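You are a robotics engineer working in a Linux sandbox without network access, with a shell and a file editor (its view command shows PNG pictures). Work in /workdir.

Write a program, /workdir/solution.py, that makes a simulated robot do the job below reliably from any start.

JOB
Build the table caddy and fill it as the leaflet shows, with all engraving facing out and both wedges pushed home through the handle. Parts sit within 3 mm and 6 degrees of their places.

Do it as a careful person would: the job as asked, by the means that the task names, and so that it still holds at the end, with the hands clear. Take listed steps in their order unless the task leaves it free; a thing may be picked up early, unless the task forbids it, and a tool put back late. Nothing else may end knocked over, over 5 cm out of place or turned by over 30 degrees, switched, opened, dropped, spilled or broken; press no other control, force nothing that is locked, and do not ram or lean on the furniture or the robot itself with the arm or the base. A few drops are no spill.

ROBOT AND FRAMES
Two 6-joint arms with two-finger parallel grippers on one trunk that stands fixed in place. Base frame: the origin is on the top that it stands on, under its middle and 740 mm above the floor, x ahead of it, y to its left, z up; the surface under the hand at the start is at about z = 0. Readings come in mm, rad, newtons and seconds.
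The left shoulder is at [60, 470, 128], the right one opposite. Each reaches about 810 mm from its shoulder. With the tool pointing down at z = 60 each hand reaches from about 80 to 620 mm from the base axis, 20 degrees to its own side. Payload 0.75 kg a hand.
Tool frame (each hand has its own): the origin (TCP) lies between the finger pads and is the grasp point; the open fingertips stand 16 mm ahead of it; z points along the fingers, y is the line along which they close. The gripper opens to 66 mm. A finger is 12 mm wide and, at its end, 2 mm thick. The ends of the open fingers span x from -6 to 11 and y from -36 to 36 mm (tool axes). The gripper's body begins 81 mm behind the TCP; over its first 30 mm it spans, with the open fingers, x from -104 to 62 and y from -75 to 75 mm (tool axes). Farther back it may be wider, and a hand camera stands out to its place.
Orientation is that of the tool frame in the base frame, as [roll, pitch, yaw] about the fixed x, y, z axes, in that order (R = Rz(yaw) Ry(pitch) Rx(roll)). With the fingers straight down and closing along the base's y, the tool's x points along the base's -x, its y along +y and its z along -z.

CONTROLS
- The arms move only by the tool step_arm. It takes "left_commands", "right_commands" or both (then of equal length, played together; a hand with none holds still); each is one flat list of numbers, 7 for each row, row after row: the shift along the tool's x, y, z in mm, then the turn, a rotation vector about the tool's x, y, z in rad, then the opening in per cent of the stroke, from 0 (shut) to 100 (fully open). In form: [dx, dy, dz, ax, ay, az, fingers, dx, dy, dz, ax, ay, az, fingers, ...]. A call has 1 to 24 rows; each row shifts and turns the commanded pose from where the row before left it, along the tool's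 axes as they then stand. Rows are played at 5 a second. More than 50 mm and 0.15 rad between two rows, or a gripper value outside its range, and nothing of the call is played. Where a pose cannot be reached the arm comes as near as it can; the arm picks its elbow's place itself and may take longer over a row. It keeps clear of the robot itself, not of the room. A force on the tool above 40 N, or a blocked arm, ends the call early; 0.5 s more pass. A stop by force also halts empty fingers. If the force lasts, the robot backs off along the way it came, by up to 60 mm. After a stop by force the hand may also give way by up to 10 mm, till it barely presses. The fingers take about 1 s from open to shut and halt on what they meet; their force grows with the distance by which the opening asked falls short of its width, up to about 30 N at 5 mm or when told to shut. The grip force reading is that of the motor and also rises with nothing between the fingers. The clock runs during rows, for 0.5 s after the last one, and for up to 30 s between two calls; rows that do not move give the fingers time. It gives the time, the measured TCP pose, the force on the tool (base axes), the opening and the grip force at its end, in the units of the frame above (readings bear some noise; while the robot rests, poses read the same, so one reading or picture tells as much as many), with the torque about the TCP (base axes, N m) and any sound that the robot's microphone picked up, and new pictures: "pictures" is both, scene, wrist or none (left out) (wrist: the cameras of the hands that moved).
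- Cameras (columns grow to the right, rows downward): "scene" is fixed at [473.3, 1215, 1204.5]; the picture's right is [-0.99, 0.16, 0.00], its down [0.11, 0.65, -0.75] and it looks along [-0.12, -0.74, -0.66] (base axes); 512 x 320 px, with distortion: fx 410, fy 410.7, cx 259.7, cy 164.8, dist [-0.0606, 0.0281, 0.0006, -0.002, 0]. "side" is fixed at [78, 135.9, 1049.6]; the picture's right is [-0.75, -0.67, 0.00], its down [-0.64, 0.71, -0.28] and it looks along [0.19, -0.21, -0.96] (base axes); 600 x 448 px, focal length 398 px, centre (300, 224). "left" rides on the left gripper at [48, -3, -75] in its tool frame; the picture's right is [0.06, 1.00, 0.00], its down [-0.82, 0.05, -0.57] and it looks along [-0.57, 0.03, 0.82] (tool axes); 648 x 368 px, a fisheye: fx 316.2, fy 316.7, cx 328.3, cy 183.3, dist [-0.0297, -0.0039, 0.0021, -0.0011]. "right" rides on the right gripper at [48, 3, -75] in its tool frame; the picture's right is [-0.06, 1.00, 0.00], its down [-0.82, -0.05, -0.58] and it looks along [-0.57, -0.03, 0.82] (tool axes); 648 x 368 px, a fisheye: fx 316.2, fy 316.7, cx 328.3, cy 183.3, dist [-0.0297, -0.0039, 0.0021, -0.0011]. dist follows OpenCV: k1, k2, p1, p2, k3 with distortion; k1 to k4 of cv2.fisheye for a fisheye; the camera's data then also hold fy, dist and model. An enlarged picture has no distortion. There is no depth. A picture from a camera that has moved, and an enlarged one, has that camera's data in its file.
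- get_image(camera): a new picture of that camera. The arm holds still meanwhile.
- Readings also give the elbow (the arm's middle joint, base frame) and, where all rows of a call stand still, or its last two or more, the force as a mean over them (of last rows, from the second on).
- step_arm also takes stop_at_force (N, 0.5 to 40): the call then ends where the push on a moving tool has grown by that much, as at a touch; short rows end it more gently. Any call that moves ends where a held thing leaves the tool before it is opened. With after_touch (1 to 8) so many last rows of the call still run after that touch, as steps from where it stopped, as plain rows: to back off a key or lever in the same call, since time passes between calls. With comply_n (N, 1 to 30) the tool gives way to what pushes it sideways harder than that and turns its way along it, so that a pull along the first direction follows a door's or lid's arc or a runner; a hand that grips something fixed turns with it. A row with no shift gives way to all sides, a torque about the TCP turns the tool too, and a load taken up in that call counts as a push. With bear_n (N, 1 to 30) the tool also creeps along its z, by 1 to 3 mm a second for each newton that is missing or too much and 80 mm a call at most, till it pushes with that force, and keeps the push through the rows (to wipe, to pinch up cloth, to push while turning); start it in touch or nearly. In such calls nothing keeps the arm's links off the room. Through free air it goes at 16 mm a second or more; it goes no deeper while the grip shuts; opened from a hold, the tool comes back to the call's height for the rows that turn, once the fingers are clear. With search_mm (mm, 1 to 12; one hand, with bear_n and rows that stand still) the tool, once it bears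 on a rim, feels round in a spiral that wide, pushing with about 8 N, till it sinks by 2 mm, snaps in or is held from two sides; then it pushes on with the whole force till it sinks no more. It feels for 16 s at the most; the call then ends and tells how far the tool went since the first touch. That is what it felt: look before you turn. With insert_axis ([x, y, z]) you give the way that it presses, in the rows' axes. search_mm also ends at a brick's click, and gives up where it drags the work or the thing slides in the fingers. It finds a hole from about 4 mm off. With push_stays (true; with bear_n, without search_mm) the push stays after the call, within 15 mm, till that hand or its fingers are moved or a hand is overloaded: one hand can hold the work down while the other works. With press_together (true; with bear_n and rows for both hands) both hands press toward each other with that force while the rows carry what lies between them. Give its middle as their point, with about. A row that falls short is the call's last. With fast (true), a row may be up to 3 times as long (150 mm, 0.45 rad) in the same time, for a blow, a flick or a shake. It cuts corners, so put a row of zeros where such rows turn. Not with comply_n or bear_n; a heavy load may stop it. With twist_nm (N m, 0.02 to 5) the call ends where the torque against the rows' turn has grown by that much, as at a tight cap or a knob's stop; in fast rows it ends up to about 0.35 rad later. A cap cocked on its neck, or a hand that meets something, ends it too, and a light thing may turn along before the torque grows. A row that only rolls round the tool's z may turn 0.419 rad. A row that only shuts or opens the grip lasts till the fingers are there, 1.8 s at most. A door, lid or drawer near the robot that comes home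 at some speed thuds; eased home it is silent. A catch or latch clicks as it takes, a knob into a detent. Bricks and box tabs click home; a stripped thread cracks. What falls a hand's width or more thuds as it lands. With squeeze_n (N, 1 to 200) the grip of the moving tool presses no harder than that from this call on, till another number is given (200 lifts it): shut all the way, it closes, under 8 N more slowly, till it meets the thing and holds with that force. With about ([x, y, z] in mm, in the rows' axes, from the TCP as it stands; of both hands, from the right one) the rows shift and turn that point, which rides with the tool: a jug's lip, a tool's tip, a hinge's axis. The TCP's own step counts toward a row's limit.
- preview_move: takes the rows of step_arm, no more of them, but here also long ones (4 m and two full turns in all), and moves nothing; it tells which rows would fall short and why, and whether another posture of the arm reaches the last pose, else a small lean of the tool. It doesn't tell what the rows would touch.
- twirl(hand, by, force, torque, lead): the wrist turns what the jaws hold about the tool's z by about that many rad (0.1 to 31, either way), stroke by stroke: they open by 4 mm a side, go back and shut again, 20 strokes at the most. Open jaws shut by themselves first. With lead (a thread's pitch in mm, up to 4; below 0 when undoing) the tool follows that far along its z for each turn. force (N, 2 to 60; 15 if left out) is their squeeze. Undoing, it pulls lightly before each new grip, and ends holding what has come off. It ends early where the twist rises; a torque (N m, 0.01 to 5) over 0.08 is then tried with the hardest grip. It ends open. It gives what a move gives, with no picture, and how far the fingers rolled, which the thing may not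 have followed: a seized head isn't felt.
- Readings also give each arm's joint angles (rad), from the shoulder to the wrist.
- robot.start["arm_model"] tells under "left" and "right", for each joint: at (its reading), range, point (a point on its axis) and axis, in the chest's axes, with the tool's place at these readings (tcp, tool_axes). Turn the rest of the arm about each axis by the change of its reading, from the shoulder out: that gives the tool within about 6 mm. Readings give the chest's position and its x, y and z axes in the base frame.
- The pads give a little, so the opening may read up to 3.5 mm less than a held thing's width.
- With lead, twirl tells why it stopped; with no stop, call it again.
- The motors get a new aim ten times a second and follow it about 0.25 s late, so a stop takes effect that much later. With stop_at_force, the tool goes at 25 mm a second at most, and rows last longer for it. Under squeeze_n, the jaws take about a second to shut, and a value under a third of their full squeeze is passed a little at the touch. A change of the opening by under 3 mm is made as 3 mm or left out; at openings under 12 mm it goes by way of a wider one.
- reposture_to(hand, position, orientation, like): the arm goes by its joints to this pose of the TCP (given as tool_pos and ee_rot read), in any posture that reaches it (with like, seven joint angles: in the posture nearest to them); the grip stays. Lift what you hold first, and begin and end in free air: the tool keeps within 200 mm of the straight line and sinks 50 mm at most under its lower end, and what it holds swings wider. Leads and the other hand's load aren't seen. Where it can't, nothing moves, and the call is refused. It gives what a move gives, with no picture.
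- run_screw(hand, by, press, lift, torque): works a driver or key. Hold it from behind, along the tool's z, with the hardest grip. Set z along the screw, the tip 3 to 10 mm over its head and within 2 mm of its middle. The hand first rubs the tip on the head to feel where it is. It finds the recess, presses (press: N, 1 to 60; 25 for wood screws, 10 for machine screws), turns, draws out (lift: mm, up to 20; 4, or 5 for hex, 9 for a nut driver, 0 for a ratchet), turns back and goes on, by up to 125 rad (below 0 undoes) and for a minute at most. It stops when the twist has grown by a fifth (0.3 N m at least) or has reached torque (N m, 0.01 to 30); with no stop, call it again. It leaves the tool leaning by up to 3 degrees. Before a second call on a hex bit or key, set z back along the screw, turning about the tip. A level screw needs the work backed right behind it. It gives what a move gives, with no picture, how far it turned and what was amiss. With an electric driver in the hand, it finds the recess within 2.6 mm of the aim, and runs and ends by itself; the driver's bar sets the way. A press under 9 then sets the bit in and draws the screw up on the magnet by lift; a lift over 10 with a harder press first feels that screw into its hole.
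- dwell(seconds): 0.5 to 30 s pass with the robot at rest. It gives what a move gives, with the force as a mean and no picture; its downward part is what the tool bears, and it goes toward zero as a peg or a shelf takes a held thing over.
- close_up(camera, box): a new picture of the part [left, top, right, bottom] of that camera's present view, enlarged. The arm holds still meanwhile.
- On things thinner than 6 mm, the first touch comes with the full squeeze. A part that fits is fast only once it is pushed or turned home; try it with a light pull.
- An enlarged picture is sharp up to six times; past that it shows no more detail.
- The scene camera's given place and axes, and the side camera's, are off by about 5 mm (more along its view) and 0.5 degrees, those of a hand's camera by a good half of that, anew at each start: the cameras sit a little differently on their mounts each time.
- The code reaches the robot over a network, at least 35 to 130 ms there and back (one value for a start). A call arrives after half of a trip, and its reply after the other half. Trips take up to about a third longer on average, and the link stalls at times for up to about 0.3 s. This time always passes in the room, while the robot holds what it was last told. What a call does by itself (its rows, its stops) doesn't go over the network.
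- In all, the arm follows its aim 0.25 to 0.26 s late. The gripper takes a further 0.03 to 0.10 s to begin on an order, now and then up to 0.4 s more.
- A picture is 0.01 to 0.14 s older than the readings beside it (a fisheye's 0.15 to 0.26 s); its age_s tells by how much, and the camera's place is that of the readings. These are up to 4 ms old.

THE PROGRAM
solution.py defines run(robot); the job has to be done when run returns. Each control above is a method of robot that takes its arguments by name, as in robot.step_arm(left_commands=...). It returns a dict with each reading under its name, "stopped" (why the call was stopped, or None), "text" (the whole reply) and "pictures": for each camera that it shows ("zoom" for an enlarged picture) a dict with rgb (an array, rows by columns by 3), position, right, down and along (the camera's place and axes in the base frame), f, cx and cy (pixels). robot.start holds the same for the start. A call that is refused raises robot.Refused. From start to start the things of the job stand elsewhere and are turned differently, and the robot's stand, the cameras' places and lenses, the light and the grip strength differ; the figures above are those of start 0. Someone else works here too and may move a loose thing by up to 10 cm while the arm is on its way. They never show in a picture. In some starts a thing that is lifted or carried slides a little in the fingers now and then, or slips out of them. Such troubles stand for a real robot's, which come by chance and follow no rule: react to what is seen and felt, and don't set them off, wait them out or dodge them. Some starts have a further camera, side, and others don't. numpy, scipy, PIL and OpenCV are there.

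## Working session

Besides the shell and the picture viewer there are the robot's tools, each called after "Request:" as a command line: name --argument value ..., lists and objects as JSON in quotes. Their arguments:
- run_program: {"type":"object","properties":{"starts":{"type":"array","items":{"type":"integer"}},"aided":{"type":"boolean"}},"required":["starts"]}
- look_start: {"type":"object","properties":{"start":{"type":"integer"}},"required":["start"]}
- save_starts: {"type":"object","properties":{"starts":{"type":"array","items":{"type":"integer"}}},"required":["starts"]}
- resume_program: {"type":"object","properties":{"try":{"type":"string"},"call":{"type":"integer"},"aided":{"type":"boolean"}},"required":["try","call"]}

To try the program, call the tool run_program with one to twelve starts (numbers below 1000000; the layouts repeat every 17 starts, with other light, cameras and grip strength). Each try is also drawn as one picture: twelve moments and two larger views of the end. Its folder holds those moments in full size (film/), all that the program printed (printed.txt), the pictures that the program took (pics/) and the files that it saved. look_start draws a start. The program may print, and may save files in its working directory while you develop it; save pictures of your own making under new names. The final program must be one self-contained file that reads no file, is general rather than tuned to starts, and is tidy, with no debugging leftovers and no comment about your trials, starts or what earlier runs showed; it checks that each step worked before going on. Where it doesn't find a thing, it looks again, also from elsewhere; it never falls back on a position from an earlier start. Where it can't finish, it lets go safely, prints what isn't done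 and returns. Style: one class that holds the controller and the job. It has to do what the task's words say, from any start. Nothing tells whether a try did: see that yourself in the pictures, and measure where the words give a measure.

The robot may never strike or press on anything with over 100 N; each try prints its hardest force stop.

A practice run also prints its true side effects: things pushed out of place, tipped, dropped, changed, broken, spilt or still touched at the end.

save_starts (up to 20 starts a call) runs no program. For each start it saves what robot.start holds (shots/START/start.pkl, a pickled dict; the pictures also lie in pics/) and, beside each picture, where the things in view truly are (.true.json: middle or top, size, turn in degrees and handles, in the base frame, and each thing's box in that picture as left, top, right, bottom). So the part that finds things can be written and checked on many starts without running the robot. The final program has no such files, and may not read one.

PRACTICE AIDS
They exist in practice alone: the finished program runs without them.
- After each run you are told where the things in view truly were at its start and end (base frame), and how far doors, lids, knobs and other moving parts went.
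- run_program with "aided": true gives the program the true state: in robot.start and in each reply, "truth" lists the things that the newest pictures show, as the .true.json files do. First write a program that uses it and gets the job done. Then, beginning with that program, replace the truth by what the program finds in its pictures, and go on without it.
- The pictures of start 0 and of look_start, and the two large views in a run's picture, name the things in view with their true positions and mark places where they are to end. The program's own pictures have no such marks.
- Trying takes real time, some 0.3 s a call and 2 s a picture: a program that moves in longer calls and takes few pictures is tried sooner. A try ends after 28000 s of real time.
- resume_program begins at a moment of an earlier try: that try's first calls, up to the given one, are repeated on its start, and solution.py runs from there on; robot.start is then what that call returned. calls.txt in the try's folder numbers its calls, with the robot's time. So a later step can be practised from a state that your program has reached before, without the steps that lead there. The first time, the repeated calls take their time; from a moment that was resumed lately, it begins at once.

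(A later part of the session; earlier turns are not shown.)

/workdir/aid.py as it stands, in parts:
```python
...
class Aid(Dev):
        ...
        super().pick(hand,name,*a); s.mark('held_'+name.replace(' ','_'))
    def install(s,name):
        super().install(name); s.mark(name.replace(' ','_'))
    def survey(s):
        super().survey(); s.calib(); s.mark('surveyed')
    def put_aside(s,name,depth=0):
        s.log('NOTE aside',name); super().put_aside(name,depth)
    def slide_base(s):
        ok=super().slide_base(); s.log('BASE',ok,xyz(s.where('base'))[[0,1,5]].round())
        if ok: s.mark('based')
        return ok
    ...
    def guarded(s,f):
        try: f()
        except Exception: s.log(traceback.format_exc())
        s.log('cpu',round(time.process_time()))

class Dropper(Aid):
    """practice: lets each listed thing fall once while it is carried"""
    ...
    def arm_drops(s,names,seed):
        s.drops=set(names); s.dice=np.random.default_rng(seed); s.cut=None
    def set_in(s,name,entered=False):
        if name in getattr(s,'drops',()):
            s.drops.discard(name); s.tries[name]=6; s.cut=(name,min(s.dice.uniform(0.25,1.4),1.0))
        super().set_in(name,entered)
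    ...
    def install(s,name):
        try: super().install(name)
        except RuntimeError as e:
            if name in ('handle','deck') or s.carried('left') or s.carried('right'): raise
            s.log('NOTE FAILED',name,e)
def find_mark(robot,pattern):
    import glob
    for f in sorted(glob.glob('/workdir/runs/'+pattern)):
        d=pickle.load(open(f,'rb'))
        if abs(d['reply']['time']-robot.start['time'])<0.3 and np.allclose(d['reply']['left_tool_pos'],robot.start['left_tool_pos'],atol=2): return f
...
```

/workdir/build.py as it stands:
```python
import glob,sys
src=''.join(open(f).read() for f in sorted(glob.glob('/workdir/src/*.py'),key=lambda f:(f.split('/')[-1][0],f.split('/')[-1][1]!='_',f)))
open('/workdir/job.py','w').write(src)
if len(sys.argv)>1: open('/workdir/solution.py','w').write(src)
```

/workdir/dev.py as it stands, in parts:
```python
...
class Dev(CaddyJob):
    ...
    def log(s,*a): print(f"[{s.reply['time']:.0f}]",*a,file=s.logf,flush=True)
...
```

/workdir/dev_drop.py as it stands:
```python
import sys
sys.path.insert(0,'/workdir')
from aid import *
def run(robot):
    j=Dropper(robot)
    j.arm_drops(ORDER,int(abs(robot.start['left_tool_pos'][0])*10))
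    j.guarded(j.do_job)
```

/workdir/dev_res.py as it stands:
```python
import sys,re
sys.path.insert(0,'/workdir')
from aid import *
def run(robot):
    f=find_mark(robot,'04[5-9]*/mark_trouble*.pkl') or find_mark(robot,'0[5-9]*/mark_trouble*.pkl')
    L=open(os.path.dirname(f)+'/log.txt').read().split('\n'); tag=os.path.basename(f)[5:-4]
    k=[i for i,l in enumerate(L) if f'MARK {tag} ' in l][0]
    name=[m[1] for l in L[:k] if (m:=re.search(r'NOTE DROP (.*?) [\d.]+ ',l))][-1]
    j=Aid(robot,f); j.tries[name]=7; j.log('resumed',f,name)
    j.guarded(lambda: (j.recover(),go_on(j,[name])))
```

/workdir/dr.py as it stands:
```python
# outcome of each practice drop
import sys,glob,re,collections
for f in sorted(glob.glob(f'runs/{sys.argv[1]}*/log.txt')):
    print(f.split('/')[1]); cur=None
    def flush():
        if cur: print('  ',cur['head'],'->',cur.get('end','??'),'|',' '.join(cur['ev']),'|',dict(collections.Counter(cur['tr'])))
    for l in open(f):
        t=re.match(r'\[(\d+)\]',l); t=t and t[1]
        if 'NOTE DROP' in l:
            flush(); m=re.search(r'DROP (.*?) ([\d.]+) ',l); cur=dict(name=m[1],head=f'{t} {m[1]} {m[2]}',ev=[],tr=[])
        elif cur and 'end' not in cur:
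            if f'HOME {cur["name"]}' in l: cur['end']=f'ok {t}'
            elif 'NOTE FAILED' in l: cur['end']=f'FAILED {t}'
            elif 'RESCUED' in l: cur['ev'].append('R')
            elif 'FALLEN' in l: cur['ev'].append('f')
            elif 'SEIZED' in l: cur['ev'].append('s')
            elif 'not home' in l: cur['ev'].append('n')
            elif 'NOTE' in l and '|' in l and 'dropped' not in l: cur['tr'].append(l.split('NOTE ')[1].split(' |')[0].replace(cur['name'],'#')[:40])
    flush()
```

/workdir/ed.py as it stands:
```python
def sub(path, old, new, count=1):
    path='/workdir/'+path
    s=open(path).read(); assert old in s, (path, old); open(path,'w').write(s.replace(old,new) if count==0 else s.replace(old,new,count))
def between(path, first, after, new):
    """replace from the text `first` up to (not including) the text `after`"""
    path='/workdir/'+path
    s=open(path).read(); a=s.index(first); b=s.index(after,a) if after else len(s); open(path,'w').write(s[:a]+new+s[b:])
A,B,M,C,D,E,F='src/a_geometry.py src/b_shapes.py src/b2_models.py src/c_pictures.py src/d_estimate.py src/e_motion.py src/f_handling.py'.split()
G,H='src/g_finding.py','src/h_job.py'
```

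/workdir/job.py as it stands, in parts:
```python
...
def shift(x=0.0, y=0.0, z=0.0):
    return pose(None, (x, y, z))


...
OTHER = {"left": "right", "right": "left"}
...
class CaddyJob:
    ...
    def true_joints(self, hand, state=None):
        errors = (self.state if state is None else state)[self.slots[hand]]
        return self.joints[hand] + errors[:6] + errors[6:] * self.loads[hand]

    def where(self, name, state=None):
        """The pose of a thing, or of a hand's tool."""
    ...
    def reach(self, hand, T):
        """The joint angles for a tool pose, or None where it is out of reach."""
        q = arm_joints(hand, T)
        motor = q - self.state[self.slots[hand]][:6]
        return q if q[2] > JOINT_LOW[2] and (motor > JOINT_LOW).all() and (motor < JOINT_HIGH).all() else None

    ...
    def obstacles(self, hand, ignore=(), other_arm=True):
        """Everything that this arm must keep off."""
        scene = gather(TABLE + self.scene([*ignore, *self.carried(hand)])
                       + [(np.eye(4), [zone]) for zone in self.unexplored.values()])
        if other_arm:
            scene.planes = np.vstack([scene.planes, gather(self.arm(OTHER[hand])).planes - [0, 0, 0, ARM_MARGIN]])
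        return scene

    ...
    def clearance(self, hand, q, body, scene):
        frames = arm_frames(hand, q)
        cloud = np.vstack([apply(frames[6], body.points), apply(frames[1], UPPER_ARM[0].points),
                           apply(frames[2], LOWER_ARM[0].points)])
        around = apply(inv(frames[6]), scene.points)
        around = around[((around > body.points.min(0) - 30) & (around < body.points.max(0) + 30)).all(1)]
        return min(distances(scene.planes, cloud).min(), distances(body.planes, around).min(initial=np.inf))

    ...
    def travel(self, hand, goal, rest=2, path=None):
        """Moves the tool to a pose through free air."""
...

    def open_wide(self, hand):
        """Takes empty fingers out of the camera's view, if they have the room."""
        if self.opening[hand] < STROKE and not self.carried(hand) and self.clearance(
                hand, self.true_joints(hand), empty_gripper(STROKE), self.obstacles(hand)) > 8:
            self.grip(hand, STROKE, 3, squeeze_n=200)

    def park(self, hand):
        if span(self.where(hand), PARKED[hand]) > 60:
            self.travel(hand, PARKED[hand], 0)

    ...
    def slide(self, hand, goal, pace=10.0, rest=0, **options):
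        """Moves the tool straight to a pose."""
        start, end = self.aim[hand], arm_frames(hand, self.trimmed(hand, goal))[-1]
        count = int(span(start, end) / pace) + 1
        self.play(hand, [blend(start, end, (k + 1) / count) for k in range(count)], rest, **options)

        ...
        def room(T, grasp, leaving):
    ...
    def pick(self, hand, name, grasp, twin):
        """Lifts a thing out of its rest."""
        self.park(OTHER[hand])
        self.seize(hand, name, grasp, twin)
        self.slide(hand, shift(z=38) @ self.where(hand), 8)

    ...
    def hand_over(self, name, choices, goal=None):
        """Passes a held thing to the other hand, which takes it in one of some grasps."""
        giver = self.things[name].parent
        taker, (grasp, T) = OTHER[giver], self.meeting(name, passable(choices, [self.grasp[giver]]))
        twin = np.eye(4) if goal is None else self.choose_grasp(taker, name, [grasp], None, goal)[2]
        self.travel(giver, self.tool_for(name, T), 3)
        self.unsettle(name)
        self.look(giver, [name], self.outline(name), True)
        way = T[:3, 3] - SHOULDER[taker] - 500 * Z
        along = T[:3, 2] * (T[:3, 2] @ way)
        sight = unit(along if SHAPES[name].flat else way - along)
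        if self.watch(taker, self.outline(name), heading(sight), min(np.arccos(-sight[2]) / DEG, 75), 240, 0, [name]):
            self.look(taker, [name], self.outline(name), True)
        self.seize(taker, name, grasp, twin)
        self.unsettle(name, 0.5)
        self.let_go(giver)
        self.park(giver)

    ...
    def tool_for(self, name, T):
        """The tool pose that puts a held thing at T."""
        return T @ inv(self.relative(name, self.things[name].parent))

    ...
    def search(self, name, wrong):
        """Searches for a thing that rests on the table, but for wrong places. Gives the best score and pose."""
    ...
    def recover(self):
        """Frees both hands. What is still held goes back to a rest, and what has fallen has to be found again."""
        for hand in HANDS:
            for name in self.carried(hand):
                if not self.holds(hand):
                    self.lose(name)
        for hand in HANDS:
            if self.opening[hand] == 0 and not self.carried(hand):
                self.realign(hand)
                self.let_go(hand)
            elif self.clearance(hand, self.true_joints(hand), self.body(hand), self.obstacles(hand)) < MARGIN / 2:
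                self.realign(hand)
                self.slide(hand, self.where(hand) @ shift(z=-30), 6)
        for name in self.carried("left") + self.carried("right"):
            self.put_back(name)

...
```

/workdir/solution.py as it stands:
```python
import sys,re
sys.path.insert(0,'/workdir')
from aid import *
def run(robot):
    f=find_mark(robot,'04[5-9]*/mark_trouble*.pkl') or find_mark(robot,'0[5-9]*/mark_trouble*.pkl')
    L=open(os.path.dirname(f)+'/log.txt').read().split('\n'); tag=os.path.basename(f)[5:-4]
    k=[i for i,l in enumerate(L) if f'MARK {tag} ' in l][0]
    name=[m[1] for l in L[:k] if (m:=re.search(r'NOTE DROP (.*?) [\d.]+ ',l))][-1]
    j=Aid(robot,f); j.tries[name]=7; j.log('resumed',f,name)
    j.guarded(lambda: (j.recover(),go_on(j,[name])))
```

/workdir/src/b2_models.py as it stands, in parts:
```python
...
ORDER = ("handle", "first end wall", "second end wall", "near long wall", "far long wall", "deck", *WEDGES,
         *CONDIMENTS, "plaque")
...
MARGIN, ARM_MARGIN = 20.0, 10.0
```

```bash
cd /workdir && python3 - <<'EOF'
from ed import *
sub(E,'''    def open_wide(self, hand):''','''    def room(self, hand):
        return self.clearance(hand, self.true_joints(hand), self.body(hand), self.obstacles(hand))

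    def lift_clear(self, hand):
        """Raises a hand until what it holds is off all else."""
        for _ in range(3):
            higher = shift(z=30) @ self.where(hand)
            if self.room(hand) < 4 and self.reach(hand, higher) is not None:
                self.slide(hand, higher, 8)

    def open_wide(self, hand):''')
sub(H,'elif self.clearance(hand, self.true_joints(hand), self.body(hand), self.obstacles(hand)) < MARGIN / 2:','elif self.room(hand) < MARGIN / 2:')
sub(H,'''        self.park(OTHER[hand])
        body, scene = self.body(hand), self.obstacles(hand)''','''        self.park(OTHER[hand])
        self.lift_clear(hand)
        body, scene = self.body(hand), self.obstacles(hand)''')
sub(F,'''        self.travel(giver, self.tool_for(name, T), 3)''','''        self.lift_clear(giver)
        self.travel(giver, self.tool_for(name, T), 3)''')
sub('dev_res.py',"name=[m[1] for l in L[:k] if (m:=re.search(r'NOTE DROP (.*?) [\\d.]+ ',l))][-1]","name=(['deck']+[m[1] for l in L[:k] if (m:=re.search(r'NOTE DROP (.*?) [\\d.]+ ',l))])[-1]")
EOF
python3 build.py; cp dev_res.py solution.py; grep "NOTE\|MARK" runs/045_start42/log.txt | cut -c1-150 | sed -n 12,30p; grep "NOTE\|MARK" runs/047_start69/log.txt | cut -c1-150 | grep -A3 "DROP deck"; grep "NOTE\|MARK" runs/047_start76/log.txt | cut -c1-170 | grep -A14 "DROP deck"
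```

```text
[703] MARK far_long_wall call 383
[743] MARK held_deck call 401
[748] NOTE the right arm was stopped: stopped in row 19 (right hand): the held thing left the tool; the commanded pose is now the measured one | step 
[748] MARK trouble402 call 402
[777] NOTE not home deck
[807] MARK held_deck call 428
[933] NOTE the right arm was stopped: None | step set_in lower <genexpr> <genexpr> passes enter enter settle run_in run_in play
[933] MARK trouble496 call 496
[1030] MARK held_deck call 540
[1512] NOTE the deck doesn't go in | step set_in
[1512] MARK trouble847 call 847
[1625] MARK held_deck call 892
[2008] NOTE the right arm was stopped: stopped in row 2 (right hand): the held thing left the tool; the commanded pose is now the measured one | step 
[2008] MARK trouble1090 call 1090
[2298] NOTE the deck isn't found | locate find
[2298] MARK trouble1161 call 1161
[2567] NOTE the deck isn't found | locate find
[2567] MARK trouble1220 call 1220
[1692] NOTE DROP deck 0.95 [ 223.   14.  154.    2.   -1. -179.]
[1692] NOTE dropped | step set_in set_in travel play
[1692] MARK trouble818 call 818
[2071] NOTE the deck isn't found | locate find
[1599] NOTE DROP deck 1.0 [ 226.   26.  151.    5.    0. -179.]
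[1599] NOTE dropped | step set_in set_in travel play
[1599] MARK trouble764 call 764
[1688] MARK held_deck call 800
[2136] NOTE the deck doesn't go in | step set_in set_in
[2136] MARK trouble1167 call 1167
[2236] MARK held_deck call 1212
[2240] NOTE the right arm was stopped: stopped in row 11 (right hand): the held thing left the tool; the commanded pose is now the measured one | step set_in set_in trave
[2240] MARK trouble1213 call 1213
[2318] MARK held_deck call 1247
[2536] MARK deck call 1421
[2563] MARK held_plaque call 1435
[2654] MARK held_second_wedge call 1481
[2660] NOTE DROP second wedge 1.0 [195.  64.  77.  90.   0. -86.]
[2660] NOTE dropped | step set_in set_in travel play
```

Request:
resume_program --try "045_start42" --call 402 --aided true

```text
start 42: the program ran to its end; ended at 867 s after 61 calls; force stops 0; side effects: none; picture: runs/054_start42/film.png
truly, at the start (base frame, mm): caddy base middle [214.0, -71.0, 5.0], turned -32.0 degrees; caddy end wall middle [240.0, 245.0, 40.0], turned -90.0 degrees; engraved caddy wall middle [350.0, 245.0, 37.0], turned -90.0 degrees; caddy end wall middle [295.0, 245.0, 40.0], turned -90.0 degrees; engraved caddy wall middle [405.0, 245.0, 37.0], turned -90.0 degrees; caddy handle middle [460.0, 245.0, 75.0], turned -90.0 degrees; ketchup bottle middle [427.0, -198.0, 73.0], turned -115.0 degrees; mustard bottle middle [561.0, -242.0, 73.0], turned 0.0 degrees; salt shaker middle [497.0, -388.0, 44.0], turned -108.0 degrees; pepper shaker middle [338.0, -531.0, 44.0], turned -107.0 degrees; toothpick dispenser middle [388.0, -316.0, 44.0], turned -14.0 degrees; caddy deck middle [236.0, -239.0, 19.0], turned -105.0 degrees; caddy wedge middle [445.0, -37.0, 24.0], turned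 -90.0 degrees; caddy wedge middle [445.0, -102.0, 24.0], turned -90.0 degrees; menu plaque middle [445.0, 50.0, 64.0], turned -90.0 degrees; caddy leaflet middle [599.0, 59.0, 133.0], turned -88.0 degrees
truly, at the end (base frame, mm): caddy base middle [232.0, 16.0, 5.0], turned -1.0 degrees; caddy end wall middle [328.0, 14.0, 34.0], turned -91.0 degrees; engraved caddy wall middle [232.0, -41.0, 31.0], turned -1.0 degrees; caddy end wall middle [136.0, 17.0, 34.0], turned -91.0 degrees; engraved caddy wall middle [233.0, 71.0, 31.0], turned 179.0 degrees; caddy handle middle [232.0, 15.0, 69.0], turned -1.0 degrees; ketchup bottle middle [427.0, -198.0, 73.0], turned -115.0 degrees; mustard bottle middle [561.0, -242.0, 73.0], turned 0.0 degrees; salt shaker middle [497.0, -388.0, 44.0], turned -108.0 degrees; pepper shaker middle [338.0, -531.0, 44.0], turned -107.0 degrees; toothpick dispenser middle [388.0, -316.0, 44.0], turned -14.0 degrees; caddy deck middle [232.0, 15.0, 63.0], turned 179.0 degrees; caddy wedge middle [445.0, -37.0, 24.0], turned -90.0 degrees; caddy wedge middle [445.0, -102.0, 24.0], turned -90.0 degrees; menu plaque middle [445.0, 50.0, 64.0], turned -90.0 degrees
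```

```bash
cd /workdir; for r in runs/054_*; do echo == $r; grep -v " fit \|   run\|miss \|watch\|scan \|realign\|MARK\|CHECK base" $r/log.txt | cut -c1-170 | head -80; done; grep -v " fit \|   run\|miss \|watch\|scan \|realign\|MARK\|CHECK base" runs/047_start76/log.txt | awk -F'[][]' '$2>1599 && $2<2250' | cut -c1-170
```

```text
== runs/054_start42
[748] STOP stopped in row 19 (right hand): the held thing left the tool; the commanded pose is now the measured one ["right joints allow a turn about the tool's z of: [1.
[748] resumed /workdir/runs/045_start42/mark_trouble402.pkl deck
[760] CHECK deck 0 True [226.9  16.9  79. ] n [ 0.08 -0.06  0.99]
[778] deck vs place [-0.3 -0.1 16.1 -3.4 -4.8  0.2]
[778] NOTE not home deck
[786] GRASP right deck 10.8 w 15.5 at [ 0. 58.  0.] skew [0. 0. 0.] q [66. 23. 85.  6. 71. 65.] z [-0.08  0.06 -0.99] 0.0s
[790] approach right deck [226. -41.  76.] z [-0.08  0.06 -0.99] y [0.02 1.   0.06]
[806] SEIZED right deck opening 14.0
[825] SINK deck 19.221976323284018 True [ 0.4  0.1 -7.4  0.5 -0.3 -4. ] F [-3.3, -7.2, -1.5] base [227.  17. 179.]
[835] SINK deck 0 True [ 0.3 -0.5  0.6  0.3 -0.3  0.7] F [-1.5, -4.4, 5.4] base [227.  16. 179.]
[854] deck vs place [ 0.2  0.8 -0.1 -0.1  0.   0. ]
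[854] HOME deck
[867] cpu 15
[1613]    truth caddy deck [227.0, 21.0, 118.0] -179.0 12
[1620]    truth caddy deck [227.0, 21.0, 118.0] -179.0 12
[1630]    truth caddy deck [227.0, 21.0, 118.0] -179.0 12
[1637]    truth caddy deck [227.0, 21.0, 118.0] -179.0 12
[1637] FALLEN deck 0.59 [224.  22. 117.] n [0.21 0.04 0.98] x [-0.98 -0.01  0.21] 4 2.6s
[1644] CHECK deck 35 True [223.6  21.8 117.5] n [0.2  0.03 0.98]
[1648] CHECK deck 0 True [223.9  21.8 117.6] n [0.2  0.03 0.98]
[1651] CHECK deck -35 True [224.3  21.7 117.6] n [0.2  0.03 0.98]
[1664] GRASP none right deck 0 0.0s
[1664] GRASP right deck 10.0 w 15.5 at [ 0. 58.  0.] skew [0. 0. 0.] q [64. 27. 70. 10. 90. 63.] [69. 25. 83. -0. 72. 68.] z [-0.2  -0.03 -0.98] [-0.   -0.01 -1.  ] 0.0s
[1687] SEIZED right deck opening 13.6
[1714] ENTER deck 75.0 0.0 True [ 0.9 -0.5 -6.8  1.  -0.9 -5.4] F [-0.2, -2.0, -0.4]
[1716] SINK deck 69.0 True [ 2.5 -0.2 -2.9  2.6 -0.8 -2.5] F [1.8, 3.4, 1.7] base [ 224.   19. -179.]
[1728] SINK deck 0 False [0.3 0.5 8.3 0.5 0.2 3.7] F [-1.0, -3.0, 12.7] base [ 224.   20. -179.]
[1755] ENTER deck 75.0 -0.0 True [-1.  -0.3 -2.8 -1.  -0.2 -2.6] F [-2.1, -3.2, -0.8]
[1759] SINK deck 69.0 True [-0.5  0.1 -7.  -0.5  0.  -6.8] F [1.8, 5.3, 0.2] base [ 224.   19. -179.]
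[1771] SINK deck 0 False [ 0.6 -0.1  9.1  0.7 -0.3  4.9] F [-0.3, -0.2, 11.7] base [ 224.   19. -179.]
[1795] ENTER deck 75.0 0.0 True [-0.1 -0.8 -2.  -0.1 -0.8 -1.8] F [-0.5, -0.9, 0.9]
[1797] SINK deck 69.0 True [ 0.5  0.1 -0.9  0.5  0.2 -0.8] F [-0.2, 1.5, 1.9] base [ 223.   18. -178.]
[1809] SINK deck 0 False [ 0.7 -0.   9.9  0.7 -0.2  7.2] F [-1.1, -1.7, 14.1] base [ 223.   19. -178.]
[1835] ENTER deck 75.0 -0.0 True [-0.1  0.  -5.3 -0.1 -0.1 -4.5] F [-0.5, -0.6, 0.3]
[1837] SINK deck 69.0 True [ 0.4 -0.3 -2.9  0.4 -0.4 -2.3] F [1.4, 2.4, 1.3] base [ 223.   18. -178.]
[1849] SINK deck 0 False [ 0.5 -0.   9.8  0.5 -0.   7. ] F [-1.8, -1.1, 13.0] base [ 223.   19. -178.]
[1890] ENTER deck 75.0 0.0 True [-0.6 -2.  -3.  -0.7 -1.6 -2.5] F [-2.1, -3.9, -1.8]
[1893] SINK deck 69.0 True [ 1.3 -0.5 -0.5  1.2 -0.2 -0.3] F [0.2, 0.3, 2.2] base [ 223.   18. -178.]
[1908] SINK deck 0 False [0.5 0.3 8.5 0.6 0.  4.1] F [-3.7, -6.6, 11.9] base [ 224.   19. -179.]
[1930] ENTER deck 75.0 -0.0 True [-1.5  1.  -4.6 -1.5  0.9 -4.8] F [-1.6, -3.2, 4.2]
[1933] SINK deck 69.0 True [-1.   0.  -2.6 -0.9 -0.2 -1.6] F [-4.2, -7.0, -1.4] base [ 223.   18. -178.]
[1945] SINK deck 0 False [ 0.2 -0.2  8.   0.3  0.2  4.2] F [0.2, -0.6, 12.0] base [ 224.   18. -178.]
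[1955] ENTER deck 75.0 0.0 True [-0.6 -0.6 -3.5 -0.6 -0.5 -3.4] F [-2.1, -2.6, 1.8]
[1958] SINK deck 69.0 True [-0.3 -0.2 -1.4 -0.3  0.1 -0.5] F [0.8, 4.1, 1.2] base [ 223.   18. -177.]
[1969] SINK deck 0 False [ 0.4 -0.   9.9  0.5  0.1  7.5] F [-1.0, 0.3, 11.4] base [ 223.   17. -177.]
[1984] ENTER deck 75.0 -0.0 True [ 0.   0.4 -4.3  0.   0.3 -3.4] F [0.2, 1.3, 3.6]
[1986] SINK deck 69.0 True [ 2.5 -0.2 -1.9  2.5 -0.4 -0.7] F [1.7, 1.5, 2.5] base [ 223.   17. -177.]
[1992] SINK deck 0 False [-0.2  0.1 49.1  0.4  0.4 59.3] F [-3.7, -5.2, 8.1] base [ 223.   17. -177.]
[2022] ENTER deck 75.0 0.0 True [-0.8 -0.2 -7.5 -0.8 -0.5 -7. ] F [-0.2, -0.3, -0.4]
[2024] SINK deck 69.0 True [ 1.   0.  -6.8  1.1 -0.5 -6.5] F [1.2, 4.7, 1.1] base [ 223.   17. -177.]
[2040] SINK deck 0 False [-0.3  0.5  8.4 -0.2  0.2  4. ] F [-2.2, -6.0, 8.3] base [ 223.   17. -177.]
[2057] ENTER deck 75.0 -0.0 False [-0.6 -0.1 -0.4 -0.6 -0.1 -0.4] F [-2.8, -5.3, 2.7]
[2064] ENTER deck 75.0 0.0 True [-0.1  0.8 -5.5 -0.1  1.  -4. ] F [-0.1, 0.4, 1.4]
[2067] SINK deck 69.0 True [  0.9   0.2 -11.5   1.    0.2 -10.2] F [2.0, 4.9, -0.4] base [ 223.   17. -177.]
[2079] SINK deck 0 False [ 1.  -0.3  8.7  1.1 -0.5  6.3] F [-0.1, -1.2, 14.5] base [ 223.   17. -177.]
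[2112] ENTER deck 75.0 -0.0 True [-0.6 -0.7 -2.3 -0.6 -0.7 -2.2] F [-1.5, -1.9, -0.2]
[2116] SINK deck 69.0 True [-0.8  0.5 -1.9 -0.8  0.4 -1.6] F [0.8, 1.9, 1.8] base [ 223.   17. -177.]
[2131] SINK deck 0 False [0.1 0.3 8.1 0.2 0.1 3.7] F [-4.0, -5.9, 9.8] base [ 223.   17. -177.]
[2136] NOTE the deck doesn't go in | step set_in set_in
[2165]    truth caddy deck [112.0, -213.0, 3.0] -133.0 0
[2170]    truth caddy deck [112.0, -213.0, 3.0] -133.0 0
[2183]    truth caddy deck [112.0, -213.0, 3.0] -133.0 0
[2194]    truth caddy deck [112.0, -213.0, 3.0] -133.0 0
[2194] FALLEN deck 0.95 [ 107. -211.    3.] n [ 0.   -0.01  1.  ] x [-0.68 -0.73 -0.  ] 4 2.9s
[2202] CHECK deck 35 True [ 107.9 -212.3    2.3] n [-0.  0.  1.]
[2204] CHECK deck 0 True [ 107.8 -212.7    2.2] n [-0.  0.  1.]
[2209] CHECK deck -35 True [ 108.4 -212.2    2.3] n [-0.  0.  1.]
[2216] GRASP none right deck 0 0.0s
[2216] GRASP right deck 5.6 w 15.5 at [ 0. 58.  0.] skew [0. 0. 0.] q [ 67.  -6. 141.  -0.  44.  20.] [68. 25. 84. -0. 72. 65.] z [ 0. -0. -1.] [-0.   -0.01 -1.  ] 0.0s
[2234] SEIZED right deck opening 13.4
[2240] STOP stopped in row 11 (right hand): the held thing left the tool; the commanded pose is now the measured one ["right joints allow a turn about the tool's z of: [2
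[2240] NOTE the right arm was stopped: stopped in row 11 (right hand): the held thing left the tool; the commanded pose is now the measured one | step set_in set_in trave
```

```bash
cd /workdir && python3 - <<'EOF'
from ed import *
sub('aid.py',"s.tries[name]=6; s.cut=(name,min(s.dice.uniform(0.25,1.4),1.0))","s.tries[name]=7; s.cut=(name,min(s.dice.uniform(0.05,1.2),1.0))")
between('aid.py','''    def install(s,name):
        try: super().install(name)''','def find_mark','''    def install(s,name):
        if ORDER.index(name)>s.stop_after: raise RuntimeError('enough')
        try: super().install(name)
        except RuntimeError as e:
            s.log('NOTE FAILED',name,e); raise
    stop_after=99
    def rack_plaque(s):
        if s.stop_after>5: super().rack_plaque()
''')
open('dev_drop.py','w').write('''import sys
sys.path.insert(0,'/workdir')
from aid import *
def run(robot):
    j=Dropper(robot); j.stop_after=5
    j.arm_drops(ORDER,int(abs(robot.start['left_tool_pos'][0])*10))
    j.guarded(j.do_job)
''')
EOF
cp dev_drop.py solution.py; cp -r src v/src_ctx12b
```

```text
(no output)
```

Request:
run_program --starts '[85,87,89,90,92,94]' --aided true

```text
start 85: the program ran to its end; ended at 1628 s after 808 calls; force stops 0; side effects: none; picture: runs/055_start85/film.png
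truly, at the start (base frame, mm): caddy base middle [244.0, -34.0, 5.0], turned 148.0 degrees; caddy end wall middle [240.0, 245.0, 40.0], turned -90.0 degrees; engraved caddy wall middle [350.0, 245.0, 37.0], turned -90.0 degrees; caddy end wall middle [295.0, 245.0, 40.0], turned -90.0 degrees; engraved caddy wall middle [405.0, 245.0, 37.0], turned -90.0 degrees; caddy handle middle [460.0, 245.0, 75.0], turned -90.0 degrees; ketchup bottle middle [156.0, -211.0, 73.0], turned -103.0 degrees; mustard bottle middle [430.0, -214.0, 73.0], turned -83.0 degrees; salt shaker middle [242.0, -450.0, 44.0], turned 36.0 degrees; pepper shaker middle [558.0, -278.0, 44.0], turned 161.0 degrees; toothpick dispenser middle [518.0, -362.0, 44.0], turned -139.0 degrees; caddy deck middle [315.0, -290.0, 23.0], turned -90.0 degrees; caddy wedge middle [445.0, -37.0, 24.0], turned -90.0 degrees; caddy wedge middle [445.0, -102.0, 24.0], turned -90.0 degrees; menu plaque middle [445.0, 50.0, 64.0], turned -90.0 degrees; caddy leaflet middle [600.0, 28.0, 133.0], turned -91.0 degrees
truly, at the end (base frame, mm): caddy base middle [223.0, 16.0, 5.0], turned -178.0 degrees; caddy end wall middle [319.0, 18.0, 34.0], turned -88.0 degrees; engraved caddy wall middle [225.0, -41.0, 31.0], turned 2.0 degrees; caddy end wall middle [127.0, 13.0, 34.0], turned 92.0 degrees; engraved caddy wall middle [222.0, 72.0, 31.0], turned -178.0 degrees; caddy handle middle [224.0, 16.0, 69.0], turned 2.0 degrees; ketchup bottle middle [156.0, -211.0, 73.0], turned -103.0 degrees; mustard bottle middle [430.0, -214.0, 73.0], turned -83.0 degrees; salt shaker middle [242.0, -450.0, 44.0], turned 36.0 degrees; pepper shaker middle [558.0, -278.0, 44.0], turned 161.0 degrees; toothpick dispenser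 middle [518.0, -362.0, 44.0], turned -139.0 degrees; caddy deck middle [224.0, 15.0, 63.0], turned -178.0 degrees; caddy wedge middle [445.0, -37.0, 24.0], turned -90.0 degrees; caddy wedge middle [445.0, -102.0, 24.0], turned -90.0 degrees; menu plaque middle [445.0, 50.0, 64.0], turned -90.0 degrees
Stopped, since enough. Not in place: second wedge, first wedge, salt, pepper, toothpicks, ketchup, mustard, plaque.

start 87: the program ran to its end; ended at 2042 s after 927 calls; force stops 0; side effects: none; picture: runs/055_start87/film.png
truly, at the start (base frame, mm): caddy base middle [246.0, -108.0, 5.0], turned 177.0 degrees; caddy end wall middle [240.0, 245.0, 40.0], turned -90.0 degrees; engraved caddy wall middle [350.0, 245.0, 37.0], turned -90.0 degrees; caddy end wall middle [295.0, 245.0, 40.0], turned -90.0 degrees; engraved caddy wall middle [405.0, 245.0, 37.0], turned -90.0 degrees; caddy handle middle [460.0, 245.0, 75.0], turned -90.0 degrees; ketchup bottle middle [427.0, -200.0, 73.0], turned 3.0 degrees; mustard bottle middle [447.0, -294.0, 73.0], turned -135.0 degrees; salt shaker middle [198.0, -488.0, 44.0], turned 79.0 degrees; pepper shaker middle [519.0, -356.0, 44.0], turned -3.0 degrees; toothpick dispenser middle [553.0, -485.0, 44.0], turned -138.0 degrees; caddy deck middle [261.0, -254.0, 22.0], turned -103.0 degrees; caddy wedge middle [445.0, -37.0, 24.0], turned -90.0 degrees; caddy wedge middle [445.0, -102.0, 24.0], turned -90.0 degrees; menu plaque middle [445.0, 50.0, 64.0], turned -90.0 degrees; caddy leaflet middle [609.0, 30.0, 133.0], turned -89.0 degrees
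truly, at the end (base frame, mm): caddy base middle [232.0, 22.0, 5.0], turned -179.0 degrees; caddy end wall middle [328.0, 25.0, 34.0], turned 91.0 degrees; engraved caddy wall middle [228.0, -107.0, 3.0], turned 8.0 degrees; caddy end wall middle [136.0, 20.0, 34.0], turned -89.0 degrees; engraved caddy wall middle [231.0, 78.0, 31.0], turned -179.0 degrees; caddy handle middle [232.0, 18.0, 69.0], turned 1.0 degrees; ketchup bottle middle [427.0, -200.0, 73.0], turned 3.0 degrees; mustard bottle middle [447.0, -294.0, 73.0], turned -135.0 degrees; salt shaker middle [198.0, -488.0, 44.0], turned 79.0 degrees; pepper shaker middle [519.0, -356.0, 44.0], turned -3.0 degrees; toothpick dispenser middle [553.0, -485.0, 44.0], turned -138.0 degrees; caddy deck middle [260.0, -254.0, 22.0], turned -105.0 degrees; caddy wedge middle [445.0, -37.0, 24.0], turned -90.0 degrees; caddy wedge middle [445.0, -102.0, 24.0], turned -90.0 degrees; menu plaque middle [445.0, 50.0, 64.0], turned -90.0 degrees
Stopped, since the far long wall has no room for a good grasp. Not in place: far long wall, deck, second wedge, first wedge, salt, pepper, toothpicks, ketchup, mustard, plaque.

start 89: the program ran to its end; ended at 1531 s after 777 calls; force stops 1, the hardest at 40 N; side effects: none; picture: runs/055_start89/film.png
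truly, at the start (base frame, mm): caddy base middle [196.0, 42.0, 5.0], turned -44.0 degrees; caddy end wall middle [240.0, 245.0, 40.0], turned -90.0 degrees; engraved caddy wall middle [350.0, 245.0, 37.0], turned -90.0 degrees; caddy end wall middle [295.0, 245.0, 40.0], turned -90.0 degrees; engraved caddy wall middle [405.0, 245.0, 37.0], turned -90.0 degrees; caddy handle middle [460.0, 245.0, 75.0], turned -90.0 degrees; ketchup bottle middle [431.0, -168.0, 73.0], turned 90.0 degrees; mustard bottle middle [440.0, -569.0, 73.0], turned -69.0 degrees; salt shaker middle [469.0, -442.0, 44.0], turned 102.0 degrees; pepper shaker middle [592.0, -287.0, 44.0], turned 18.0 degrees; toothpick dispenser middle [239.0, -550.0, 44.0], turned -49.0 degrees; caddy deck middle [315.0, -290.0, 23.0], turned -90.0 degrees; caddy wedge middle [445.0, -37.0, 24.0], turned -90.0 degrees; caddy wedge middle [445.0, -102.0, 24.0], turned -90.0 degrees; menu plaque middle [445.0, 50.0, 64.0], turned -90.0 degrees; caddy leaflet middle [601.0, 1.0, 133.0], turned -94.0 degrees
truly, at the end (base frame, mm): caddy base middle [227.0, 12.0, 5.0], turned -7.0 degrees; caddy end wall middle [324.0, 1.0, 34.0], turned -97.0 degrees; engraved caddy wall middle [234.0, -43.0, 57.0], turned -8.0 degrees; caddy end wall middle [131.0, 23.0, 34.0], turned -97.0 degrees; engraved caddy wall middle [233.0, 68.0, 31.0], turned 173.0 degrees; caddy handle middle [226.0, 12.0, 69.0], turned -7.0 degrees; ketchup bottle middle [431.0, -168.0, 73.0], turned 90.0 degrees; mustard bottle middle [440.0, -569.0, 73.0], turned -69.0 degrees; salt shaker middle [469.0, -442.0, 44.0], turned 102.0 degrees; pepper shaker middle [592.0, -287.0, 44.0], turned 18.0 degrees; toothpick dispenser middle [239.0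, -550.0, 44.0], turned -49.0 degrees; caddy deck middle [315.0, -290.0, 23.0], turned -90.0 degrees; caddy wedge middle [445.0, -37.0, 24.0], turned -90.0 degrees; caddy wedge middle [445.0, -102.0, 24.0], turned -90.0 degrees; menu plaque middle [445.0, 50.0, 64.0], turned -90.0 degrees
Stopped, since the far long wall isn't where it was. Not in place: far long wall, deck, second wedge, first wedge, salt, pepper, toothpicks, ketchup, mustard, plaque.

start 90: the program ran to its end; ended at 1868 s after 920 calls; force stops 0; side effects: none; picture: runs/055_start90/film.png
truly, at the start (base frame, mm): caddy base middle [150.0, -31.0, 5.0], turned 93.0 degrees; caddy end wall middle [240.0, 245.0, 40.0], turned -90.0 degrees; engraved caddy wall middle [350.0, 245.0, 37.0], turned -90.0 degrees; caddy end wall middle [295.0, 245.0, 40.0], turned -90.0 degrees; engraved caddy wall middle [405.0, 245.0, 37.0], turned -90.0 degrees; caddy handle middle [460.0, 245.0, 75.0], turned -90.0 degrees; ketchup bottle middle [584.0, -405.0, 73.0], turned 20.0 degrees; mustard bottle middle [277.0, 60.0, 73.0], turned 72.0 degrees; salt shaker middle [546.0, -254.0, 44.0], turned 37.0 degrees; pepper shaker middle [423.0, -436.0, 44.0], turned -69.0 degrees; toothpick dispenser middle [276.0, -485.0, 44.0], turned 117.0 degrees; caddy deck middle [315.0, -290.0, 23.0], turned -90.0 degrees; caddy wedge middle [445.0, -37.0, 24.0], turned -90.0 degrees; caddy wedge middle [445.0, -102.0, 24.0], turned -90.0 degrees; menu plaque middle [445.0, 50.0, 64.0], turned -90.0 degrees; caddy leaflet middle [608.0, 6.0, 133.0], turned -92.0 degrees
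truly, at the end (base frame, mm): caddy base middle [215.0, 13.0, 5.0], turned 179.0 degrees; caddy end wall middle [311.0, 11.0, 34.0], turned -91.0 degrees; engraved caddy wall middle [214.0, -43.0, 31.0], turned -1.0 degrees; caddy end wall middle [119.0, 16.0, 34.0], turned -91.0 degrees; engraved caddy wall middle [216.0, 69.0, 31.0], turned 179.0 degrees; caddy handle middle [215.0, 13.0, 69.0], turned -1.0 degrees; ketchup bottle middle [584.0, -405.0, 73.0], turned 20.0 degrees; mustard bottle middle [517.0, -524.0, 73.0], turned -3.0 degrees; salt shaker middle [546.0, -254.0, 44.0], turned 37.0 degrees; pepper shaker middle [423.0, -436.0, 44.0], turned -69.0 degrees; toothpick dispenser middle [276.0, -485.0, 44.0], turned 117.0 degrees; caddy deck middle [215.0, 14.0, 63.0], turned 179.0 degrees; caddy wedge middle [445.0, -37.0, 24.0], turned -90.0 degrees; caddy wedge middle [445.0, -102.0, 24.0], turned -90.0 degrees; menu plaque middle [447.0, 50.0, 64.0], turned -90.0 degrees
Stopped, since enough. Not in place: second wedge, first wedge, salt, pepper, toothpicks, ketchup, mustard, plaque.

start 92: the program ran to its end; ended at 3085 s after 1792 calls; force stops 0; side effects: none; picture: runs/055_start92/film.png
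truly, at the start (base frame, mm): caddy base middle [195.0, 27.0, 5.0], turned -22.0 degrees; caddy end wall middle [240.0, 295.0, 40.0], turned -90.0 degrees; engraved caddy wall middle [350.0, 295.0, 37.0], turned -90.0 degrees; caddy end wall middle [295.0, 295.0, 40.0], turned -90.0 degrees; engraved caddy wall middle [405.0, 295.0, 37.0], turned -90.0 degrees; caddy handle middle [460.0, 295.0, 75.0], turned -90.0 degrees; ketchup bottle middle [631.0, -218.0, 73.0], turned 4.0 degrees; mustard bottle middle [393.0, -60.0, 73.0], turned 88.0 degrees; salt shaker middle [488.0, -155.0, 44.0], turned -13.0 degrees; pepper shaker middle [195.0, -203.0, 44.0], turned -85.0 degrees; toothpick dispenser middle [413.0, -338.0, 44.0], turned -73.0 degrees; caddy deck middle [315.0, -240.0, 23.0], turned -90.0 degrees; caddy wedge middle [445.0, 13.0, 24.0], turned -90.0 degrees; caddy wedge middle [445.0, -52.0, 24.0], turned -90.0 degrees; menu plaque middle [445.0, 100.0, 64.0], turned -90.0 degrees; caddy leaflet middle [604.0, 106.0, 133.0], turned -92.0 degrees
truly, at the end (base frame, mm): caddy base middle [210.0, 12.0, 5.0], turned 4.0 degrees; caddy end wall middle [306.0, 19.0, 34.0], turned -86.0 degrees; engraved caddy wall middle [215.0, -44.0, 31.0], turned 4.0 degrees; caddy end wall middle [114.0, 7.0, 37.0], turned -86.0 degrees; engraved caddy wall middle [206.0, 68.0, 31.0], turned -176.0 degrees; caddy handle middle [210.0, 12.0, 69.0], turned 4.0 degrees; ketchup bottle middle [631.0, -218.0, 73.0], turned 4.0 degrees; mustard bottle middle [449.0, -458.0, 73.0], turned 39.0 degrees; salt shaker middle [501.0, -157.0, 44.0], turned -7.0 degrees; pepper shaker middle [198.0, -235.0, 44.0], turned -53.0 degrees; toothpick dispenser middle [413.0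, -338.0, 44.0], turned -73.0 degrees; caddy deck middle [349.0, -201.0, 23.0], turned 159.0 degrees; caddy wedge middle [445.0, 13.0, 24.0], turned -90.0 degrees; caddy wedge middle [445.0, -52.0, 24.0], turned -90.0 degrees; menu plaque middle [445.0, 100.0, 64.0], turned -90.0 degrees; caddy leaflet middle [609.0, 105.0, 133.0], turned -93.0 degrees
Stopped, since the right arm was stopped: stopped in row 5 (right hand): the held thing left the tool; the commanded pose is now the measured one. Not in place: deck, second wedge, first wedge, salt, pepper, toothpicks, ketchup, mustard, plaque.

start 94: the program ran to its end; ended at 2018 s after 976 calls; force stops 0; side effects: none; picture: runs/055_start94/film.png
truly, at the start (base frame, mm): caddy base middle [219.0, 0.0, 5.0], turned 127.0 degrees; caddy end wall middle [190.0, 245.0, 40.0], turned -90.0 degrees; engraved caddy wall middle [300.0, 245.0, 37.0], turned -90.0 degrees; caddy end wall middle [245.0, 245.0, 40.0], turned -90.0 degrees; engraved caddy wall middle [355.0, 245.0, 37.0], turned -90.0 degrees; caddy handle middle [410.0, 245.0, 75.0], turned -90.0 degrees; ketchup bottle middle [449.0, -313.0, 73.0], turned -120.0 degrees; mustard bottle middle [383.0, -190.0, 73.0], turned 77.0 degrees; salt shaker middle [274.0, -550.0, 44.0], turned 51.0 degrees; pepper shaker middle [288.0, -484.0, 44.0], turned -64.0 degrees; toothpick dispenser middle [365.0, -439.0, 44.0], turned -130.0 degrees; caddy deck middle [265.0, -290.0, 23.0], turned -90.0 degrees; caddy wedge middle [395.0, -37.0, 24.0], turned -90.0 degrees; caddy wedge middle [395.0, -102.0, 24.0], turned -90.0 degrees; menu plaque middle [395.0, 50.0, 64.0], turned -90.0 degrees; caddy leaflet middle [544.0, -15.0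, 133.0], turned -93.0 degrees
truly, at the end (base frame, mm): caddy base middle [229.0, 29.0, 5.0], turned -172.0 degrees; caddy end wall middle [324.0, 42.0, 34.0], turned -82.0 degrees; engraved caddy wall middle [238.0, -27.0, 31.0], turned 8.0 degrees; caddy end wall middle [134.0, 15.0, 34.0], turned -82.0 degrees; engraved caddy wall middle [221.0, 84.0, 31.0], turned -172.0 degrees; caddy handle middle [229.0, 29.0, 69.0], turned -172.0 degrees; ketchup bottle middle [449.0, -313.0, 73.0], turned -120.0 degrees; mustard bottle middle [383.0, -190.0, 73.0], turned 77.0 degrees; salt shaker middle [274.0, -550.0, 44.0], turned 51.0 degrees; pepper shaker middle [288.0, -484.0, 44.0], turned -64.0 degrees; toothpick dispenser middle [365.0, -439.0, 44.0], turned -130.0 degrees; caddy deck middle [229.0, 28.0, 63.0], turned -172.0 degrees; caddy wedge middle [395.0, -37.0, 24.0], turned -90.0 degrees; caddy wedge middle [395.0, -102.0, 24.0], turned -90.0 degrees; menu plaque middle [392.0, 50.0, 64.0], turned -90.0 degrees
Stopped, since enough. Not in place: second wedge, first wedge, salt, pepper, toothpicks, ketchup, mustard, plaque.
```

```bash
cd /workdir; python3 dr.py 055 | cut -c1-220; grep -l Traceback runs/055*/log.txt
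```

```text
055_start85
   257 handle 0.32 -> ok 402 | f s | {}
   441 first end wall 1.0 -> ok 574 | f s | {}
   610 second end wall 0.16 -> ok 824 | f s s s R | {}
   867 near long wall 0.91 -> ok 1037 | f s | {}
   1077 far long wall 0.94 -> ok 1425 | n n f s s R | {"the # isn't where it was": 1, 'the fingers missed the #': 1}
   1472 deck 0.28 -> ok 1618 | f s | {}
055_start87
   251 handle 0.62 -> ok 502 | f f s s s R | {}
   552 first end wall 0.84 -> ok 739 | f s s R | {}
   780 second end wall 0.62 -> ok 981 | f s s R | {}
   1021 near long wall 0.06 -> ok 1478 | f s s f s s R | {"the # isn't where it was": 1}
   1528 far long wall 0.69 -> FAILED 2023 | f s f s f s f s f s | {'the # has no room for a good grasp': 5}
055_start89
   293 handle 0.16 -> ok 434 | f s | {}
   474 first end wall 1.0 -> ok 604 | f s | {}
   645 second end wall 1.0 -> ok 773 | n s | {}
   817 near long wall 0.95 -> ok 1288 | n s f f s | {'the left arm was stopped: stopped in row': 1}
   1326 far long wall 1.0 -> FAILED 1523 | n n n n n | {"the # isn't where it was": 5}
055_start90
   294 handle 0.67 -> ok 488 | f s s R | {}
   524 first end wall 0.77 -> ok 742 | f s s s R | {}
   784 second end wall 1.0 -> ok 933 | f s | {}
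   976 near long wall 0.49 -> ok 1344 | f f s s s R | {"the # isn't where it was": 1, 'the fingers missed the #': 1}
   1389 far long wall 0.49 -> ok 1710 | f f f s s s R | {}
   1763 deck 1.0 -> ok 1858 | n s | {}
055_start92
   280 handle 0.17 -> ok 551 | f s s s R | {}
   591 first end wall 1.0 -> ok 765 | f s s R | {}
   807 second end wall 0.29 -> ok 1025 | f s s s R | {}
   1069 near long wall 0.73 -> ok 1375 | f s s s R | {}
   1424 far long wall 0.74 -> ok 1724 | f s s R | {}
   1772 deck 0.99 -> FAILED 3076 | f f s s s R f s f s s f s | {"the # doesn't go in": 2, 'the right arm was stopped: stopped in ro': 3}
055_start94
   235 handle 0.51 -> ok 625 | f f f f f f f f f f s s s R | {}
   663 first end wall 0.91 -> ok 895 | f s s R | {}
   937 second end wall 0.97 -> ok 1110 | f s | {}
   1157 near long wall 0.53 -> ok 1402 | f s s s R | {}
   1441 far long wall 0.92 -> ok 1762 | f s s s R | {}
   1809 deck 0.46 -> ok 2007 | f s | {}
```

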